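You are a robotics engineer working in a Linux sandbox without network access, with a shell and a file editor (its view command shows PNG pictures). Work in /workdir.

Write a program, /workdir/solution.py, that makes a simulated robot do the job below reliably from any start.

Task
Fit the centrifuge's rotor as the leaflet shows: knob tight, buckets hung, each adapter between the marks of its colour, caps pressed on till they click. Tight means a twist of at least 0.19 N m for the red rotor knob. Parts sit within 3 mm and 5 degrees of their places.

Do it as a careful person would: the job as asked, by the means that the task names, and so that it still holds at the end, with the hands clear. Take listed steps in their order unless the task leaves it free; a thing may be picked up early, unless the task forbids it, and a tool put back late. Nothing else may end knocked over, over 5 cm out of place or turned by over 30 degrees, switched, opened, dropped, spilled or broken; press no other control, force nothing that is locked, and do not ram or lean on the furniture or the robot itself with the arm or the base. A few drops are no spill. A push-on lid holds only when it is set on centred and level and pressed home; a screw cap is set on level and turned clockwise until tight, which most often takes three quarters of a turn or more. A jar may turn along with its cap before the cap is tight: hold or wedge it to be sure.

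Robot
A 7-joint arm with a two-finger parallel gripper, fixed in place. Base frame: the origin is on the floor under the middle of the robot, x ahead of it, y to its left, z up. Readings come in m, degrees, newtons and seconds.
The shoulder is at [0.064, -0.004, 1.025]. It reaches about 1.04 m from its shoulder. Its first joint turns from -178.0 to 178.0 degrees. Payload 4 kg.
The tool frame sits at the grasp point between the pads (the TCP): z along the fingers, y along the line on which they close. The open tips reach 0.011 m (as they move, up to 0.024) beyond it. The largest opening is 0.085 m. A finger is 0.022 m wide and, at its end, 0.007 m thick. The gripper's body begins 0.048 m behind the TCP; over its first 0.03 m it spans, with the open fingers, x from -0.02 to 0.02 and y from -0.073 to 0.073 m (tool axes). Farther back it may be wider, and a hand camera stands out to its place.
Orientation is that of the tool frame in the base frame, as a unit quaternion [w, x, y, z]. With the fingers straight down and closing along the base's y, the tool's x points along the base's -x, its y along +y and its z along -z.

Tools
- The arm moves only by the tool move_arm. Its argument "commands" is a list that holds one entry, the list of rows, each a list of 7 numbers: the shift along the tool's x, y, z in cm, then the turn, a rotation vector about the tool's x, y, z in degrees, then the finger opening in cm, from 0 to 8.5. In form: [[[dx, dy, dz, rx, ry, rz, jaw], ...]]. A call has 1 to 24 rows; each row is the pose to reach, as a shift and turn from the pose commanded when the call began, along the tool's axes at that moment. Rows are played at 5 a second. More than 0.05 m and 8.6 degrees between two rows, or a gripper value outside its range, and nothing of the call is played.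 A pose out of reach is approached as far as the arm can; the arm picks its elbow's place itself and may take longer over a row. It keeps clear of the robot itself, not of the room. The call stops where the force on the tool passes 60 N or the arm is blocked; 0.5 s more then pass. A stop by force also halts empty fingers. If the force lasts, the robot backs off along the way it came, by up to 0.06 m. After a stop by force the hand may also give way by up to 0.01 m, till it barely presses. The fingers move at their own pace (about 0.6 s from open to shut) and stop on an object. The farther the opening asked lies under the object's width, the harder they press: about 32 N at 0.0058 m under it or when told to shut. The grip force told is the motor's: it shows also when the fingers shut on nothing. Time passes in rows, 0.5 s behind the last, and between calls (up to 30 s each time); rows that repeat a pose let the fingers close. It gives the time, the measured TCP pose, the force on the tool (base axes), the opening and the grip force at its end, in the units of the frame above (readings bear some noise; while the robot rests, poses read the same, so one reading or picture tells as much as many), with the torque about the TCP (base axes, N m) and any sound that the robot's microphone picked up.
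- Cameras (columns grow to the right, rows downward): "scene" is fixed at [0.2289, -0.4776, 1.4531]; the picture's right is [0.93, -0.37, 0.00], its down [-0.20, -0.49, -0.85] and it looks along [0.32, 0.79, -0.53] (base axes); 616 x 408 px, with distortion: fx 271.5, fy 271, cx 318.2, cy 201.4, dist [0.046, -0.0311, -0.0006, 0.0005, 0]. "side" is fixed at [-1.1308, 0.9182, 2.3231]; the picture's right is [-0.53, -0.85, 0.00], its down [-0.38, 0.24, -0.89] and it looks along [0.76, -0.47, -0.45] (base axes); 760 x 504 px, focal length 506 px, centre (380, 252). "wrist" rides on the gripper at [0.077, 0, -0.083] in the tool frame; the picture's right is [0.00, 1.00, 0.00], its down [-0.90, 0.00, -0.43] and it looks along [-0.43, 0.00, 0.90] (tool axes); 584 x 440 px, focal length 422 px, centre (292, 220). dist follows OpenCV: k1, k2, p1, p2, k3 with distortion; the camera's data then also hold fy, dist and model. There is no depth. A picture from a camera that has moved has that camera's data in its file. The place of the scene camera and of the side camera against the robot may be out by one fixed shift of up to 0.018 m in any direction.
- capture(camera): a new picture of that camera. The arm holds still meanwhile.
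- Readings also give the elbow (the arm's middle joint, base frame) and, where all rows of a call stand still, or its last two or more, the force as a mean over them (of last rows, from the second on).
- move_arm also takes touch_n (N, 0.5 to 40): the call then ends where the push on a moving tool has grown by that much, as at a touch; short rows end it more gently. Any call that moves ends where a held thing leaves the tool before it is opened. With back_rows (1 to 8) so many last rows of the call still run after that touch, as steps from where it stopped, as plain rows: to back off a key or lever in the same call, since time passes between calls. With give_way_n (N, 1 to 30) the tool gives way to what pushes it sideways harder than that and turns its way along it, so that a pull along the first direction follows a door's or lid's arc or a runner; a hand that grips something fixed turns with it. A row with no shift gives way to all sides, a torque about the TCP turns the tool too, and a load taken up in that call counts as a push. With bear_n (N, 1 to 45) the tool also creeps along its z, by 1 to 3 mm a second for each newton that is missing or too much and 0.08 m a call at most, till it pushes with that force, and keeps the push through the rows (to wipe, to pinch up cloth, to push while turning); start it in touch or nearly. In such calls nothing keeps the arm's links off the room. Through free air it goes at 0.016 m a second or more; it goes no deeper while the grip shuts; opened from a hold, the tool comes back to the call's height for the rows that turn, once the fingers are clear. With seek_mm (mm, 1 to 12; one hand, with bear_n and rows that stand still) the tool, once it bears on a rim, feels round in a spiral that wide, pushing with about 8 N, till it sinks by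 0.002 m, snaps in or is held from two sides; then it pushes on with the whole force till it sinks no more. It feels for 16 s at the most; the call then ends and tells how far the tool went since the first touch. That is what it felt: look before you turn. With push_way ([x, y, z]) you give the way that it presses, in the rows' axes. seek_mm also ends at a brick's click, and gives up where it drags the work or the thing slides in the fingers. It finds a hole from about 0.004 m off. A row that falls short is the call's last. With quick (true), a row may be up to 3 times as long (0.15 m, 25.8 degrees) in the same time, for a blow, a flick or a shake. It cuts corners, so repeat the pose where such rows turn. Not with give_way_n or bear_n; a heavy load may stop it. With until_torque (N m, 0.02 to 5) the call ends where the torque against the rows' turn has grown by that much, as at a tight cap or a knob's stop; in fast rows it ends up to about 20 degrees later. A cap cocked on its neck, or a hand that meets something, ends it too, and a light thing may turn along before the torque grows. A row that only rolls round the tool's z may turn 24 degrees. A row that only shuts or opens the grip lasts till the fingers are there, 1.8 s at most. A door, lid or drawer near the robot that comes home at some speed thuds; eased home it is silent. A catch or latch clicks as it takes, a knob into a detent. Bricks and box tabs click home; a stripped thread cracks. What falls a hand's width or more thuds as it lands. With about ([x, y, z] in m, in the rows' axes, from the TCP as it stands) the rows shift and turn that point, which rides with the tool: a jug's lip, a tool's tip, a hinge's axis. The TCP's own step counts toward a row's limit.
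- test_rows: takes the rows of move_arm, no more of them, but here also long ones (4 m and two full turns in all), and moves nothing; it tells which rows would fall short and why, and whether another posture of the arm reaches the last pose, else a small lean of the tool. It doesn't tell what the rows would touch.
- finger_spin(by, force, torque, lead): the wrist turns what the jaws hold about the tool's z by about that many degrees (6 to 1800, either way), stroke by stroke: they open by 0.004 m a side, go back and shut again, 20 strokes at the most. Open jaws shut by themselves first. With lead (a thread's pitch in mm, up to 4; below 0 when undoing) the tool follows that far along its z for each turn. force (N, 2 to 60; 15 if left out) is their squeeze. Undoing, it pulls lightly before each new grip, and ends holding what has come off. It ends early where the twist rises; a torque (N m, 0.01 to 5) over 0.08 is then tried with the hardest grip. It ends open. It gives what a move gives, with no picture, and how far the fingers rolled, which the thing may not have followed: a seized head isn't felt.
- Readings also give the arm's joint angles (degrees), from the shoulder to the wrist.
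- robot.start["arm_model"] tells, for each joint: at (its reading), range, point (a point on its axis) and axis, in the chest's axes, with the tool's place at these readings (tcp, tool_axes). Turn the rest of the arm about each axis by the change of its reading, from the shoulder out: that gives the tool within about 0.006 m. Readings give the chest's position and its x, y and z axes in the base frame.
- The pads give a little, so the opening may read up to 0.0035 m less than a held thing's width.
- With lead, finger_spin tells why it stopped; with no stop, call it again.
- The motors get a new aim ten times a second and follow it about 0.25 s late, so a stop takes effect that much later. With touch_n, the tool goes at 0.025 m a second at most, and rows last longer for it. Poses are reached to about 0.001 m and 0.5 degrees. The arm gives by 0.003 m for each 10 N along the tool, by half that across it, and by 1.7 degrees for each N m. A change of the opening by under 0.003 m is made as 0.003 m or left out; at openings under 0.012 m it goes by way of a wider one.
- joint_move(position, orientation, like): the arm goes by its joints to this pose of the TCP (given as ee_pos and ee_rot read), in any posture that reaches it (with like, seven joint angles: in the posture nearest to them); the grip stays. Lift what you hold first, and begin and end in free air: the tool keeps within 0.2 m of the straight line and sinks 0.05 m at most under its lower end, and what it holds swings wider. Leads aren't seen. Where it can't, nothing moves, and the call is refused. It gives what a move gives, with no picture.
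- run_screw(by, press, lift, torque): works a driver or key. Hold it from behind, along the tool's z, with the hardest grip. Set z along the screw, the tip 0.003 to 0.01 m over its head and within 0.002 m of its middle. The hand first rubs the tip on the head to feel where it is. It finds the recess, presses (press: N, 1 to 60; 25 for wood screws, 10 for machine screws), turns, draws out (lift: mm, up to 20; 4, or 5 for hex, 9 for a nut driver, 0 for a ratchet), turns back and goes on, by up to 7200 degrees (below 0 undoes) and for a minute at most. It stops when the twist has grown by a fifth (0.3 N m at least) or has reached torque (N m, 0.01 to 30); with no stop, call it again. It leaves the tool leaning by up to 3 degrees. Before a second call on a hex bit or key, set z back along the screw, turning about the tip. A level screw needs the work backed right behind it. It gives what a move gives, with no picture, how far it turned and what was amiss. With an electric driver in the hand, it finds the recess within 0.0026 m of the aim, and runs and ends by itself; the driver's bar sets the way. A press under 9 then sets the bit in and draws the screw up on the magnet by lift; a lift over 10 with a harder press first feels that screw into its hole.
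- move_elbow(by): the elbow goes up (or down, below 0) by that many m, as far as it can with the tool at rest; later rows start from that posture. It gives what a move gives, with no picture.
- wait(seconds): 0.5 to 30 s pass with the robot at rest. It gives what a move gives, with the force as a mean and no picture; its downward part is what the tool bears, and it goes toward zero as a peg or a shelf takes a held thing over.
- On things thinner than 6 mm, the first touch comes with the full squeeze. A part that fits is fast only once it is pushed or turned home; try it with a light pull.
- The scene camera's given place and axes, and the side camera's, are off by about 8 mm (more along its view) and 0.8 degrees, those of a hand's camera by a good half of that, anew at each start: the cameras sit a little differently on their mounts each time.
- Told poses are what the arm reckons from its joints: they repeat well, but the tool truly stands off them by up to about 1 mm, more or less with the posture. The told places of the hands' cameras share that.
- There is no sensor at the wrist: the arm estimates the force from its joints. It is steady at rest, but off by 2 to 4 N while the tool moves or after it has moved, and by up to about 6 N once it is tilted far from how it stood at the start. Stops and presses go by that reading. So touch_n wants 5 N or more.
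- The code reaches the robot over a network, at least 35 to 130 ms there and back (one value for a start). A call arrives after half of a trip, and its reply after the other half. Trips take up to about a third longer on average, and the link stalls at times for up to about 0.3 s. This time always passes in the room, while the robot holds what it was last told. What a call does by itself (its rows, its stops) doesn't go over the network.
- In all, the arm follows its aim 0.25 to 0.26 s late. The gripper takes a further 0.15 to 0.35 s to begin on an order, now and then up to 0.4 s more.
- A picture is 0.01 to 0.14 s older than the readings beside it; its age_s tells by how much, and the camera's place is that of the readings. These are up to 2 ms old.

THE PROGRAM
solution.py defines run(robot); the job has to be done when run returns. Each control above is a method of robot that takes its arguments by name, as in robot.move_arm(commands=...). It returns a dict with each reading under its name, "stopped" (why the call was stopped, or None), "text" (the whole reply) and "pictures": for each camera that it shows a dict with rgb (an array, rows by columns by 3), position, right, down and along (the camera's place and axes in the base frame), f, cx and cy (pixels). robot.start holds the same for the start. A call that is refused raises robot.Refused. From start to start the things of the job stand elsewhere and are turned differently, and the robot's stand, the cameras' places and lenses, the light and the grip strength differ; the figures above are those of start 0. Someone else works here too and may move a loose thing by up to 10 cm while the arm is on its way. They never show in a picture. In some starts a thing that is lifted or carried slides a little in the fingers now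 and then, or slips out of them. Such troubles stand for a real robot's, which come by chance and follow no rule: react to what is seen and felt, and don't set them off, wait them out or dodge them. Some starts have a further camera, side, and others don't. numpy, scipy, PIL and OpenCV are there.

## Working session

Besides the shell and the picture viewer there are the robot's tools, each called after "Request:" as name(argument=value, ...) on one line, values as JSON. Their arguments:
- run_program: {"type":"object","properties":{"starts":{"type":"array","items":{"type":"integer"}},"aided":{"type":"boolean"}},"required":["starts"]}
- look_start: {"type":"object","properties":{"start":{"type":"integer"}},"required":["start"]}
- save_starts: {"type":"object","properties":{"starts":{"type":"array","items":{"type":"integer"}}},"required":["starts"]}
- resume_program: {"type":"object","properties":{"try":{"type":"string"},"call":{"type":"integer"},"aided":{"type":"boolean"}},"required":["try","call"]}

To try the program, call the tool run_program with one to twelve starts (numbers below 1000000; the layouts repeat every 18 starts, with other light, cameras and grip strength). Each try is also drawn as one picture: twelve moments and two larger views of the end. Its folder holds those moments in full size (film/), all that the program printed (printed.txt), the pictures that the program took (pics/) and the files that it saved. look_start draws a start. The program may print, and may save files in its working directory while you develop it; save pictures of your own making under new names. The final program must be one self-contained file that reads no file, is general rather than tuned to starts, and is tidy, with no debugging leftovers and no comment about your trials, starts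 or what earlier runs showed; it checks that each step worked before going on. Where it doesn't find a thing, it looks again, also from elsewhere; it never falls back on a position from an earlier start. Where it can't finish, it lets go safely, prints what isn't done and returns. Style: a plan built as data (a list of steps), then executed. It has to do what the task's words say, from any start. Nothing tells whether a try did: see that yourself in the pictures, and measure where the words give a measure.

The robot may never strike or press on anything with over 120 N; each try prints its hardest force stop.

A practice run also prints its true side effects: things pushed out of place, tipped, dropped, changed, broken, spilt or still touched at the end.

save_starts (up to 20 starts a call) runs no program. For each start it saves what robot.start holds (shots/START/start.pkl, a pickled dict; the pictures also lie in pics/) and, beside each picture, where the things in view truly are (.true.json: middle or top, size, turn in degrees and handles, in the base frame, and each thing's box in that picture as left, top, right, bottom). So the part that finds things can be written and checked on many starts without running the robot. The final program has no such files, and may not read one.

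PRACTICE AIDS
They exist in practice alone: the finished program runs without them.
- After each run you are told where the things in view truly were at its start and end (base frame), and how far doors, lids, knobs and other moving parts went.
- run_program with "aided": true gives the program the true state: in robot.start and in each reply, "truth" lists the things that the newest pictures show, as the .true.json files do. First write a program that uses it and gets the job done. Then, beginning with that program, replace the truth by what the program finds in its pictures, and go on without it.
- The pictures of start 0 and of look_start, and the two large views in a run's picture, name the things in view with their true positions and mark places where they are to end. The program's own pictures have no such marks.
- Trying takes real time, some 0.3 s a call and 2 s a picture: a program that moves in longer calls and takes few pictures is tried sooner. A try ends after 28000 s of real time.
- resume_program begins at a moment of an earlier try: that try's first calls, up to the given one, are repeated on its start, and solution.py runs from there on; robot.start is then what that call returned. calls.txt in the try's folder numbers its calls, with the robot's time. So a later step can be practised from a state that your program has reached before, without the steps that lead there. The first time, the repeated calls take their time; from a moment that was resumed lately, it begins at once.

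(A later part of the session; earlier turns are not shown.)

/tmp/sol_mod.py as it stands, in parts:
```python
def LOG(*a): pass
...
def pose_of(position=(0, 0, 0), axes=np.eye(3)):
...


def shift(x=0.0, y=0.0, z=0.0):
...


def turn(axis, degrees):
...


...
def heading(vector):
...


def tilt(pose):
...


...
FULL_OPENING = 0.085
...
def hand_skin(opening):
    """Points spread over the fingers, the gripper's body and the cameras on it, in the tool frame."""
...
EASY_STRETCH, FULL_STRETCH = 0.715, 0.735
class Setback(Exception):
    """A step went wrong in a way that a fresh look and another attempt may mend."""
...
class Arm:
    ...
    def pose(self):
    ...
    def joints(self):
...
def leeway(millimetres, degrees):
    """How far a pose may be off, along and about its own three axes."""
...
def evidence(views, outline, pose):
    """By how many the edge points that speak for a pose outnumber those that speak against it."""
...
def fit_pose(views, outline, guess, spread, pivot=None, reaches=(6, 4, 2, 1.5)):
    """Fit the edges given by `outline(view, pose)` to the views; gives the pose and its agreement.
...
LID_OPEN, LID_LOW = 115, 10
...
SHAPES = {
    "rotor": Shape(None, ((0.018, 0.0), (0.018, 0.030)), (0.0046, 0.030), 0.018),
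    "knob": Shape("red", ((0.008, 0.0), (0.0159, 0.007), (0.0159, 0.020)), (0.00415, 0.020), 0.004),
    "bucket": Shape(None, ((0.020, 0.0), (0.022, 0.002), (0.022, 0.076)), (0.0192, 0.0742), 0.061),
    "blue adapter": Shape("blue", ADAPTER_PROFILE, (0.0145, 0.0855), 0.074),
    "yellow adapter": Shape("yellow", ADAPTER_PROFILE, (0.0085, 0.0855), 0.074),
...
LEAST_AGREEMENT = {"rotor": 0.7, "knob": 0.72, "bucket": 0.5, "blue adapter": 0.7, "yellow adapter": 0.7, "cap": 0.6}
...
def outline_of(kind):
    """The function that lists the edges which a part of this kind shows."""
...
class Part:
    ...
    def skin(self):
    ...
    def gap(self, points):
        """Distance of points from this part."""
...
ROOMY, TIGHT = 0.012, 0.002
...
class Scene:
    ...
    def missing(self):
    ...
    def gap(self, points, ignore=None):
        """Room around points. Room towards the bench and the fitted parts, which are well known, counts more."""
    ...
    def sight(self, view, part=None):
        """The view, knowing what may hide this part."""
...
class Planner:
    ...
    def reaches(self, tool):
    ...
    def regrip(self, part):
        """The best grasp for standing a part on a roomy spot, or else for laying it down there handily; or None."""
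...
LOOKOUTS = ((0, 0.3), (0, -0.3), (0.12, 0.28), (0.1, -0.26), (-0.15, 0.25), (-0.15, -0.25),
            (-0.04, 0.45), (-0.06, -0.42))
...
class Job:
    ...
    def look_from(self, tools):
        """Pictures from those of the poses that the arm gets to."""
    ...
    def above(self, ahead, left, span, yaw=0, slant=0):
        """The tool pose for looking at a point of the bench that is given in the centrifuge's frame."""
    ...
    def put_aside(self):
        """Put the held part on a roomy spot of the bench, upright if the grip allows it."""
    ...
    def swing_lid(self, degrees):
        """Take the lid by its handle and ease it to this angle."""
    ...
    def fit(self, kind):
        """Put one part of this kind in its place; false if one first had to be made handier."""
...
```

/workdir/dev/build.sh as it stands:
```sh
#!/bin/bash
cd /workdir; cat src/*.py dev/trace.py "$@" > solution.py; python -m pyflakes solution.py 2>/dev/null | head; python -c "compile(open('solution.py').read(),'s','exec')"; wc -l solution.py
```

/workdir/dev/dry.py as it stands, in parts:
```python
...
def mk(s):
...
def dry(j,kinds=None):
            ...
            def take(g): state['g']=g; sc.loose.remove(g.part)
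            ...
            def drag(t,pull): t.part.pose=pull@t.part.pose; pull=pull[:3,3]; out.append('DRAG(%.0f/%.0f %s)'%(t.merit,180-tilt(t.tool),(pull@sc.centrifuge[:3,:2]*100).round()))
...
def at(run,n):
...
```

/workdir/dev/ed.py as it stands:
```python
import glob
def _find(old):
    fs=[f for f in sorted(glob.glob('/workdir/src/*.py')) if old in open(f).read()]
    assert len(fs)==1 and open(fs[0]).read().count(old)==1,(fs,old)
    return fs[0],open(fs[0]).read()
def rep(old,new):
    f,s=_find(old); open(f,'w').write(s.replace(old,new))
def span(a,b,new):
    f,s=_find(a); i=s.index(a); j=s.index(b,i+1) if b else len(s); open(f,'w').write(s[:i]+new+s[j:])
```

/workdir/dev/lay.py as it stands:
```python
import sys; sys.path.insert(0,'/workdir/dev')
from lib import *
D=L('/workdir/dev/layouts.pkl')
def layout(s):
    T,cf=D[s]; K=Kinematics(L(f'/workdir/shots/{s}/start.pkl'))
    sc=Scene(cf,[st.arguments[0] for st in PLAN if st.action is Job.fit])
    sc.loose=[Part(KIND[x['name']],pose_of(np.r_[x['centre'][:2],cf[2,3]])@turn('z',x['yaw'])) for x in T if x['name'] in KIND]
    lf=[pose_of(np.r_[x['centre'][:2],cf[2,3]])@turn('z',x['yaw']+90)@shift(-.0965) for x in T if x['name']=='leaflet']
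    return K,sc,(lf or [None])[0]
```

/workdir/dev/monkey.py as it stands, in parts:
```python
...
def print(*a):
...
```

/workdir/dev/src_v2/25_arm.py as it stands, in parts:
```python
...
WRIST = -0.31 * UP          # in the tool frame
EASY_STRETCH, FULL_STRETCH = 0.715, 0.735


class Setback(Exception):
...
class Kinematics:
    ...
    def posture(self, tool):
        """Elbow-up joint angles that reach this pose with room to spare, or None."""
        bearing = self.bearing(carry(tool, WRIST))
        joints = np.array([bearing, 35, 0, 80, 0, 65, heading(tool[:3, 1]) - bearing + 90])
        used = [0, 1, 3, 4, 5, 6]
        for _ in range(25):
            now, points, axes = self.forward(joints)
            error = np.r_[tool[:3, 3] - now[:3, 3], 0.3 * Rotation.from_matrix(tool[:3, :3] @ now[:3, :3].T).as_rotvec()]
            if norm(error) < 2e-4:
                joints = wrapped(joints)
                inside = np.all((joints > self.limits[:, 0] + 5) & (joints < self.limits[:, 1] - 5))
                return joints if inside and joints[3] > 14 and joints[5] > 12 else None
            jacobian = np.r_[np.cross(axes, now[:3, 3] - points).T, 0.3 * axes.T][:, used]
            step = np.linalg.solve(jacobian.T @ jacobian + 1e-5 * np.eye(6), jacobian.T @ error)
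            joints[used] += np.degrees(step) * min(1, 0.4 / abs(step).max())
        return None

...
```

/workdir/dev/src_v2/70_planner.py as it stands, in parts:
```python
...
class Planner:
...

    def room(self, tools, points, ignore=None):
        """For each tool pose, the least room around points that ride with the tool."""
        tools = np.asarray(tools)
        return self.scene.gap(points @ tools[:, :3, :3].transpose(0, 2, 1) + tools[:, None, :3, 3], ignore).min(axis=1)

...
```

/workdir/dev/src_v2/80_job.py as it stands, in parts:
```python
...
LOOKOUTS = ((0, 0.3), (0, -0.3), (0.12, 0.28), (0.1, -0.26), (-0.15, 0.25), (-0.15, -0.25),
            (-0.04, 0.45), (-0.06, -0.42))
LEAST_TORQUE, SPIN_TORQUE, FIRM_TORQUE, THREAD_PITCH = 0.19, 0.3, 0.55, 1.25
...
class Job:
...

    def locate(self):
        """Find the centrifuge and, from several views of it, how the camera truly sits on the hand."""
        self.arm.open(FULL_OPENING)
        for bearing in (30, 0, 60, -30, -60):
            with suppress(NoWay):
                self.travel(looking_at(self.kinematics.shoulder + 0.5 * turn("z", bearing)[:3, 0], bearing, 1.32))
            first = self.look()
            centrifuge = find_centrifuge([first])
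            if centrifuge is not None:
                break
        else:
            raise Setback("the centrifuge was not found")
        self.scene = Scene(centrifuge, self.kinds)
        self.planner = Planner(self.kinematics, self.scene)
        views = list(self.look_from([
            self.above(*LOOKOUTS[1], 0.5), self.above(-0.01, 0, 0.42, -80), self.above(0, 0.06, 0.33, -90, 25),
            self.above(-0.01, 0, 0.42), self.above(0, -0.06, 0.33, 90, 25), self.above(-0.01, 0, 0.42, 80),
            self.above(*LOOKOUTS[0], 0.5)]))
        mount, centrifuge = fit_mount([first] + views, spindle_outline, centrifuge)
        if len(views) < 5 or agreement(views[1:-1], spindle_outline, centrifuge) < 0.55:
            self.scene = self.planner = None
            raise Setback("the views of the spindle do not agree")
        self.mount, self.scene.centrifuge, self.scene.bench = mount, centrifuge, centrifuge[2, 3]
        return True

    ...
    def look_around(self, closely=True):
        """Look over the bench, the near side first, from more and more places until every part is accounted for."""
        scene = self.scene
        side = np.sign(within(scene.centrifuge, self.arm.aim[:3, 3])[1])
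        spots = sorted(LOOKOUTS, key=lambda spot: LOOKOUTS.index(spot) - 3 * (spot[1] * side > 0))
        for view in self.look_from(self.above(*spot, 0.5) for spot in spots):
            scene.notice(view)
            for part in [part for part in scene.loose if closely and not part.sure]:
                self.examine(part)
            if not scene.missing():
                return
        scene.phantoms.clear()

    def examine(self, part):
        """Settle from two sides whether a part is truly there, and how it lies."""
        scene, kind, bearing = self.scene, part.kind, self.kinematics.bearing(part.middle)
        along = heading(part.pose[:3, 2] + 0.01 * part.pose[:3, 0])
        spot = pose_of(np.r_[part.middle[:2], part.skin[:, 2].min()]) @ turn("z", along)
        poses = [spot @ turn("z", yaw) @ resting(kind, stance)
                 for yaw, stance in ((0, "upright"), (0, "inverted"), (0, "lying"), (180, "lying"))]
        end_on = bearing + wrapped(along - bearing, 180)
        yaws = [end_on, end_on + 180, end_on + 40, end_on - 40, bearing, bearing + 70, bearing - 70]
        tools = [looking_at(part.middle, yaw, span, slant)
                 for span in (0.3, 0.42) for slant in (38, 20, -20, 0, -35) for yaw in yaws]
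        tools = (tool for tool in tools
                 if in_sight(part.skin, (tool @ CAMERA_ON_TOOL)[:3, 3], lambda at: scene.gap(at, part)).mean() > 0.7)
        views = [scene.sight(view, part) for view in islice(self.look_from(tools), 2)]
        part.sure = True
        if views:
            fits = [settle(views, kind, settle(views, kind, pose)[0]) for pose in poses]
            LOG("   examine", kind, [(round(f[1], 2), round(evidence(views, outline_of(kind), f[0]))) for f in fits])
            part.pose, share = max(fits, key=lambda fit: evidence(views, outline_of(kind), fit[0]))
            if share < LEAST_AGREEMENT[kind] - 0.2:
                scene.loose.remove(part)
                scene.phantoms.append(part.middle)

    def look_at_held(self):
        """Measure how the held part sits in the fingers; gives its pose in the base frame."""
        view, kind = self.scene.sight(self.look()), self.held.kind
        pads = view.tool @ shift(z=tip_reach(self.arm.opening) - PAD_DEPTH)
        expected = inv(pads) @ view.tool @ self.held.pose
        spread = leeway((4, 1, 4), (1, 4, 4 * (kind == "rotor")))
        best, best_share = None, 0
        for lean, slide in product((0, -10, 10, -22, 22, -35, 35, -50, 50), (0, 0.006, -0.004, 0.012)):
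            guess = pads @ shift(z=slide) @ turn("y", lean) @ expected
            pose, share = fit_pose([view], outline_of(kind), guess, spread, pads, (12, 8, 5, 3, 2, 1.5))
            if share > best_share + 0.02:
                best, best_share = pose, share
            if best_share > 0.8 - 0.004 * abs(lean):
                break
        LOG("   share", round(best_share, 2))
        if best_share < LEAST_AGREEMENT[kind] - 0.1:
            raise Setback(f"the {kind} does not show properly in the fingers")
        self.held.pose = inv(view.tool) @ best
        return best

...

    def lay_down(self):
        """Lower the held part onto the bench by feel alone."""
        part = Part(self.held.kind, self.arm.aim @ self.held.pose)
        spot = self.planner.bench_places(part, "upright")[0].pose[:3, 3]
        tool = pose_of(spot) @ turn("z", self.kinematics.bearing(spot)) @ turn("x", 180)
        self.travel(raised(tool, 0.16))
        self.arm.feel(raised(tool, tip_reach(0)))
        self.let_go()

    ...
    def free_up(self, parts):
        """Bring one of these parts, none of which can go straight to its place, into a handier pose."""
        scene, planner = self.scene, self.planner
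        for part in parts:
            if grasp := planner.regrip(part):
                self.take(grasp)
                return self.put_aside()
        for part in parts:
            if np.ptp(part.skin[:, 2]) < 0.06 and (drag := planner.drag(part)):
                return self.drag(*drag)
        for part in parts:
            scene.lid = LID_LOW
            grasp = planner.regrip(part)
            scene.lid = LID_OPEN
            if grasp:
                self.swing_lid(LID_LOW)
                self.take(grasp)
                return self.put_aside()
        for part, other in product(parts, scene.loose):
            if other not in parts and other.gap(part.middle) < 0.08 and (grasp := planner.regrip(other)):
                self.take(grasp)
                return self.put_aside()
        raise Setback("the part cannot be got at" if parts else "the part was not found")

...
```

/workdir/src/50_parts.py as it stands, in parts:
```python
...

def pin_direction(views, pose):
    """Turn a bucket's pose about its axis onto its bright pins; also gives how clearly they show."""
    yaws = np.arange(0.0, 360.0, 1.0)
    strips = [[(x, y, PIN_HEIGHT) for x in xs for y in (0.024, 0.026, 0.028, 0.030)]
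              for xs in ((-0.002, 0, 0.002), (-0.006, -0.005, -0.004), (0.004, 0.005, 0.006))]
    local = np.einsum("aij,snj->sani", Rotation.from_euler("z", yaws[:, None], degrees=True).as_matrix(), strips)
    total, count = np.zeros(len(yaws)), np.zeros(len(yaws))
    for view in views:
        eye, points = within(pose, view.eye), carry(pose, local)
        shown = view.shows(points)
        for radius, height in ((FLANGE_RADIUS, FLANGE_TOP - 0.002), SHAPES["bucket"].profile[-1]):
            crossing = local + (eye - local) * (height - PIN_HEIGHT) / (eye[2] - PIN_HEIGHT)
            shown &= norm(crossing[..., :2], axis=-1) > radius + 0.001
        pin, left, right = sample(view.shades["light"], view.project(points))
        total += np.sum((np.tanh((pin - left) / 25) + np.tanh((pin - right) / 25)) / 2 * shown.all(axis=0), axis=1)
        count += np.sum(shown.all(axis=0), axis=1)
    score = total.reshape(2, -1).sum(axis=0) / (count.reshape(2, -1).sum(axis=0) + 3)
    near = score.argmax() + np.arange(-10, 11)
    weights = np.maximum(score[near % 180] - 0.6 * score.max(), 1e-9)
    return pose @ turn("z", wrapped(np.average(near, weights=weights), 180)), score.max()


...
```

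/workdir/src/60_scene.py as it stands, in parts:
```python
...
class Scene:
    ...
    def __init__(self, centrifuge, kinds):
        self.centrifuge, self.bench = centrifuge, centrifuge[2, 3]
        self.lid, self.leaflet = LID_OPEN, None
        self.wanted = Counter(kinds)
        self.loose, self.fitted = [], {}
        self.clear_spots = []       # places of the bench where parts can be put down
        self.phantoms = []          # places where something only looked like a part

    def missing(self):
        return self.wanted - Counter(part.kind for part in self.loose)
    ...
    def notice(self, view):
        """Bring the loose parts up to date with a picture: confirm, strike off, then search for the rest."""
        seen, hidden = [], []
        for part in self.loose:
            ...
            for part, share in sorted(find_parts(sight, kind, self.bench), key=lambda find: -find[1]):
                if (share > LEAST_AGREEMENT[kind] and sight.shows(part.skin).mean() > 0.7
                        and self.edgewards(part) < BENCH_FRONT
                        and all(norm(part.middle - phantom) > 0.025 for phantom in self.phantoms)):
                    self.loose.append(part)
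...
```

```bash
cd /workdir && export OMP_NUM_THREADS=1 && python - <<'E'
import sys; sys.path.insert(0,'dev')
from ed import *
rep('''EASY_STRETCH, FULL_STRETCH = 0.715, 0.735
''','''EASY_STRETCH, FULL_STRETCH = 0.715, 0.735
MAST_BEARING = 92           # beyond this angle of the first joint the elbow nears the robot's mast
''')
rep("return joints if inside and joints[3] > 14","return joints if inside and joints[0] < MAST_BEARING and joints[3] > 14")
rep('''        self.phantoms = []          # places where something only looked like a part
''','''        self.phantoms = []          # places where something only looked like a part
        self.lenience = 0.0         # how much poorer a likeness is worth a closer look
''')
rep("if (share > LEAST_AGREEMENT[kind] and sight.shows","if (share > LEAST_AGREEMENT[kind] - self.lenience and sight.shows")
rep('''            if not scene.missing():
                return
        scene.phantoms.clear()
''','''            if not scene.missing():
                scene.lenience = 0.0
                return
        scene.phantoms, scene.lenience = [], 0.25 - scene.lenience
''')
span('''            part.pose, share = max(fits, key=lambda fit: evidence(views, outline_of(kind), fit[0]))''','''    def look_at_held''','''            if max(share for _, share in fits) < LEAST_AGREEMENT[kind] + 0.15:
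                fits += propped_fits(views, part)
            part.pose, share = max(fits, key=lambda fit: evidence(views, outline_of(kind), fit[0]))
            LOG("   examined", round(share, 2), round(tilt(part.pose)))
            if share < LEAST_AGREEMENT[kind] - 0.05:
                scene.loose.remove(part)
                scene.phantoms.append(spot[:3, 3])

''')
rep("all(norm(part.middle - phantom) > 0.025 for","all(norm((part.middle - phantom)[:2]) > 0.025 for")
rep('''def pin_direction(''','''def propped_fits(views, part):
    """Fits of a part that may lean on something, to views from two sides."""
    outline, fits = outline_of(part.kind), []
    for lean, yaw in product((25, 60, 90, 120, 155), range(0, 360, 45)):
        middle = pose_of(part.middle) @ turn("z", yaw) @ turn("y", lean) @ turn("z", heading(part.pose[:3, 0]) - yaw)
        guess = middle @ shift(z=-SHAPES[part.kind].height / 2)
        fits.append(fit_pose(views, outline, guess, leeway(10, 15), middle, (16, 12, 8, 5, 3, 2, 1.5)))
    return fits


def pin_direction(''')
span('''        for part in parts:
            if np.ptp(part.skin''','''        raise Setback("the part cannot be got at"''','''        for part in parts:
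            near = [other for other in scene.loose if other is not part and other.gap(part.skin).min() < 0.07]
            if near and planner.supposing(loose=[other for other in scene.loose if other not in near]).regrip(part):
                for other in sorted(near, key=lambda other: other.gap(part.middle)):
                    if grasp := planner.regrip(other):
                        return self.move_aside(grasp)
        for part in parts:
            if np.ptp(part.skin[:, 2]) < 0.06 and (drag := planner.drag(part)):
                return self.drag(*drag)
        for part in parts:
            if grasp := planner.supposing(lid=LID_LOW).regrip(part):
                self.swing_lid(LID_LOW)
                return self.move_aside(grasp)
''')
rep('''            if grasp := planner.regrip(part):
                self.take(grasp)
                return self.put_aside()
''','''            if grasp := planner.regrip(part):
                return self.move_aside(grasp)
''')
rep('''    def lay_down(self):''','''    def move_aside(self, grasp):
        self.take(grasp)
        self.put_aside()

    def lay_down(self):''')
rep('''    def room(self, tools, points, ignore=None):''','''    def supposing(self, **changes):
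        """A planner for the scene as it would be after these changes."""
        other = copy(self)
        other.scene = copy(self.scene)
        vars(other.scene).update(changes)
        return other

    def room(self, tools, points, ignore=None):''')
E
cat > /tmp/t.py <<'E'
import sys; sys.path.insert(0,'/workdir/dev')
from dry import *
for run,a,b in (('022_start40',73,75),('022_start40',92,94)):
    v=[W(f'/workdir/runs/{run}/{n:04d}.pkl') for n in (a,b)]; sc=v[1].scene; p=[p for p in sc.loose if p.kind=='knob'][0]
    vs=[sc.sight(x,p) for x in v]; t=time.time()
    f=sorted(propped_fits(vs,p),key=lambda f:-evidence(vs,outline_of('knob'),f[0]))
    print([(round(float(s),2),round(tilt(q))) for q,s in f[:8]],Part('knob',f[0][0]).middle,time.time()-t)
    _,j,P=at(run,b); [p for p in j.scene.loose if p.kind=='knob'][0].pose=f[0][0]; print(dry(j,['knob']),time.time()-t)
E
python /tmp/t.py; (python dev/dry.py 0 1 2 3 4 5 6 7 8 > /tmp/a.txt & python dev/dry.py 9 10 11 12 13 14 15 16 17 > /tmp/b.txt; wait); cat /tmp/a.txt /tmp/b.txt | sed 's/\[[^]]*\]//g'
```

```text
[(0.97, 37), (0.97, 34), (0.97, 37), (0.97, 36), (0.95, 39), (0.97, 145), (0.96, 141), (0.93, 146)] [0.2015 0.5849 0.7541] 3.099623918533325
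['REGRIP(bl 12/0 upright)', 'REGRIP(ye 12/0 upright)', 'REGRIP(kn 11/3 upright)', 'kn12/0'] 9.500163793563843
[(0.96, 14), (0.96, 15), (0.96, 14), (0.96, 14), (0.96, 15), (0.97, 15), (0.96, 13), (0.96, 15)] [0.2046 0.5821 0.7517] 3.5233826637268066
['REGRIP(bl 12/0 upright)', 'kn9/18'] 6.819367408752441
0 xx.xx. ro12/0 kn12/0 bu12/0 bu10/10 bu12/0 bu12/0 bl12/0 bl12/0 ye12/0 ye12/0 ca12/0 ca12/0 ca11/10 ca12/0 26
1 x..x.. ro12/0 kn12/0 bu12/0 bu12/0 bu12/0 bu12/0 bl12/0 bl12/0 ye12/0 ye12/0 ca12/0 ca12/0 ca12/0 ca7/30 24
2 xx.xx. ro12/0 kn12/0 bu11/0 bu12/0 bu12/0 bu12/0 bl12/0 bl12/0 ye12/0 ye12/0 ca12/0 ca12/0 ca12/0 ca12/0 28
3 xx.xx. ro12/0 kn12/0 bu12/0 bu12/0 bu12/0 bu12/0 bl12/0 bl12/0 ye12/0 ye12/0 ca12/0 ca12/0 ca11/10 ca12/0 26
4 ...... ro12/0 kn11/10 bu12/0 bu12/0 bu12/0 bu11/0 bl12/0 bl12/0 ye12/0 ye12/0 ca12/0 ca12/0 ca12/0 ca12/0 28
5 x..x.. ro12/0 kn12/0 bu12/0 bu12/0 bu12/0 bu12/0 bl12/0 bl12/0 ye12/0 LID REGRIP(ye 12/0 upright) ye12/0 ca12/0 ca12/0 ca11/10 ca12/0 30
6 x..xx. ro12/0 kn12/0 bu12/0 bu10/10 bu12/0 bu12/0 bl12/0 bl12/0 ye12/0 ye11/0 ca12/0 ca11/10 ca12/0 ca6/20 24
7 x..x.. ro12/0 kn12/0 bu12/0 bu12/0 bu12/0 bu12/0 bl12/0 bl12/0 ye12/0 ye12/0 ca12/0 ca11/10 ca12/0 DRAG(7/40 ) ca11/10 49
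8 ...x.. ro12/0 kn11/10 bu12/0 bu11/0 bu12/0 bu11/0 bl12/0 bl11/10 ye12/0 ye11/10 ca12/0 ca12/0 ca9/20 ca12/0 27
9 x..x.. ro12/0 kn12/0 bu12/0 bu11/0 bu12/0 bu11/0 bl12/0 bl12/0 ye12/0 ye12/0 ca12/0 ca12/0 ca10/10 ca12/0 26
10 x..xx. ro12/0 kn12/0 bu12/0 bu11/0 bu12/0 bu12/0 bl12/0 bl12/0 ye12/0 ye12/0 ca12/0 ca11/10 ca12/0 ca4/40 26
11 ...x.. ro12/0 kn12/0 bu12/0 bu12/0 bu9/20 bu10/10 bl12/0 bl12/0 ye12/0 LID REGRIP(ye 3/2 upright) ye12/0 ca12/0 ca11/10 ca12/0 ca5/20 35
12 xx.xx. ro12/0 kn12/0 bu12/0 bu11/0 bu12/0 bu12/0 bl12/0 bl12/0 ye12/0 ye12/0 ca11/0 ca11/10 ca12/0 DRAG(7/40 ) ca8/30 30
13 x..xx. ro12/0 kn12/0 bu12/0 bu10/10 bu12/0 bu11/0 bl12/0 bl12/0 ye12/0 ye12/0 ca12/0 ca12/0 ca11/10 ca12/0 27
14 x..xx. ro12/0 kn12/0 bu12/0 bu12/0 bu12/0 bu12/0 bl12/0 bl12/0 ye12/0 ye10/10 ca12/0 ca11/10 ca12/0 DRAG(6/50 ) ca2/30 40
15 ...... ro12/0 kn12/0 bu12/0 bu12/0 bu12/0 bu12/0 bl12/0 bl12/0 ye11/0 ye11/10 ca12/0 ca12/0 ca9/10 ca12/0 26
16 xx.xxx ro12/0 kn12/0 bu12/0 bu12/0 bu12/0 bu12/0 bl12/0 bl12/0 ye12/0 ye12/0 ca10/20 ca10/20 ca12/0 ca4/20 23
17 xx.xx. ro12/0 kn12/0 bu12/0 bu12/0 bu12/0 bu12/0 bl12/0 bl12/0 ye12/0 ye11/0 ca12/0 ca11/10 ca12/0 DRAG(6/50 ) ca-1/20 38
```

```bash
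cd /workdir && export OMP_NUM_THREADS=1 && cat > dev/reach.py <<'E'
import sys; sys.path.insert(0,'/workdir/dev')
from dry import *
for s in range(18):
    j=mk(s); self=j; P=j.planner
    ok=lambda ts:''.join('x' if P.reaches(t) and P.room([t],hand_skin(FULL_OPENING))[0]>ROOMY else '.' for t in ts)
    print(s,ok([self.above(0.22, 0.35, 0.58, yaw, slant) for yaw in (20, 40, 60) for slant in (-20, -30)]),ok([self.above(*spot,0.5) for spot in LOOKOUTS]),ok([self.above(*LOOKOUTS[1], 0.5), self.above(-0.01, 0, 0.42, -80), self.above(0, 0.06, 0.33, -90, 25),
            self.above(-0.01, 0, 0.42), self.above(0, -0.06, 0.33, 90, 25), self.above(-0.01, 0, 0.42, 80),
            self.above(*LOOKOUTS[0], 0.5)]))
E
python dev/reach.py
```

```text
0 xxxxxx xxxxxxx. xxxxxxx
1 xxxxxx xxxx.x.x xxxxxxx
2 x.xxxx xxxxxxxx xxxxxxx
3 x.xxxx xxxxxxxx xxxxxxx
4 xxxxxx xxxx.x.x xxxxxxx
5 xxxxxx xxxx.x.x xxxxxxx
6 x.xxxx xxxxxx.x xxxxxxx
7 xxxxxx xxxx.x.x xxxxxxx
8 xxxxxx xxxx.x.x xxxxxxx
9 xxxxxx xxxx.x.x xxxxxxx
10 x.xxxx xxxxxx.x xxxxxxx
11 x.xxxx xxxx.x.x xxxxxxx
12 xxxxxx xxx.xxx. xxxxxxx
13 x.xxxx xxxxxx.x xxxxxxx
14 xxxxxx xxxxxx.. xxxxxxx
15 xxxxxx xxxx.x.x xxxxxxx
16 xxxxxx xxxxxxx. xxxxxxx
17 xxxxxx xxxxxxx. xxxxxxx
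```

```bash
cd /workdir && export OMP_NUM_THREADS=1 && python - <<'E'
import sys; sys.path.insert(0,'dev')
from ed import *
rep("(-0.04, 0.45), (-0.06, -0.42))","(-0.04, 0.5), (-0.06, -0.45), (-0.17, 0), (0.25, -0.33))")
rep("for view in self.look_from(self.above(*spot, 0.5) for spot in spots):","for view in self.look_from(self.lookout(*spot) for spot in spots):")
rep('''    def locate(self):''','''    def lookout(self, ahead, left):
        """The steepest pose within reach for looking over the bench around a point."""
        tools = [self.above(ahead, left, 0.5, yaw, slant) for slant in (0, -12, -25) for yaw in (0, 60, -60, 100)]
        return next(filter(self.planner.reaches, tools), tools[0])

    def locate(self):''')
E
sed -i 's/self.above(\*spot,0.5)/self.lookout(*spot)/' dev/reach.py; python dev/reach.py | cut -d' ' -f1,3 | tr '\n' ' '; dev/build.sh
```

```text
0 xxxxxxxxxx 1 xxxxxxxxxx 2 xxxxxxxxxx 3 xxxxxxxxxx 4 xxxxxxxxxx 5 xxxxxxxxxx 6 xxxxxxxxxx 7 xxxxxxxxxx 8 xxxxxxxxxx 9 xxxxxxxxxx 10 xxxxxxxxxx 11 xxxxxxxxxx 12 xxxxxxxxxx 13 xxxxxxxxxx 14 xxxxxxxxxx 15 xxxxxxxxxx 16 xxxxxxxxxx 17 xxxxxxxxx. 1792 solution.py
```

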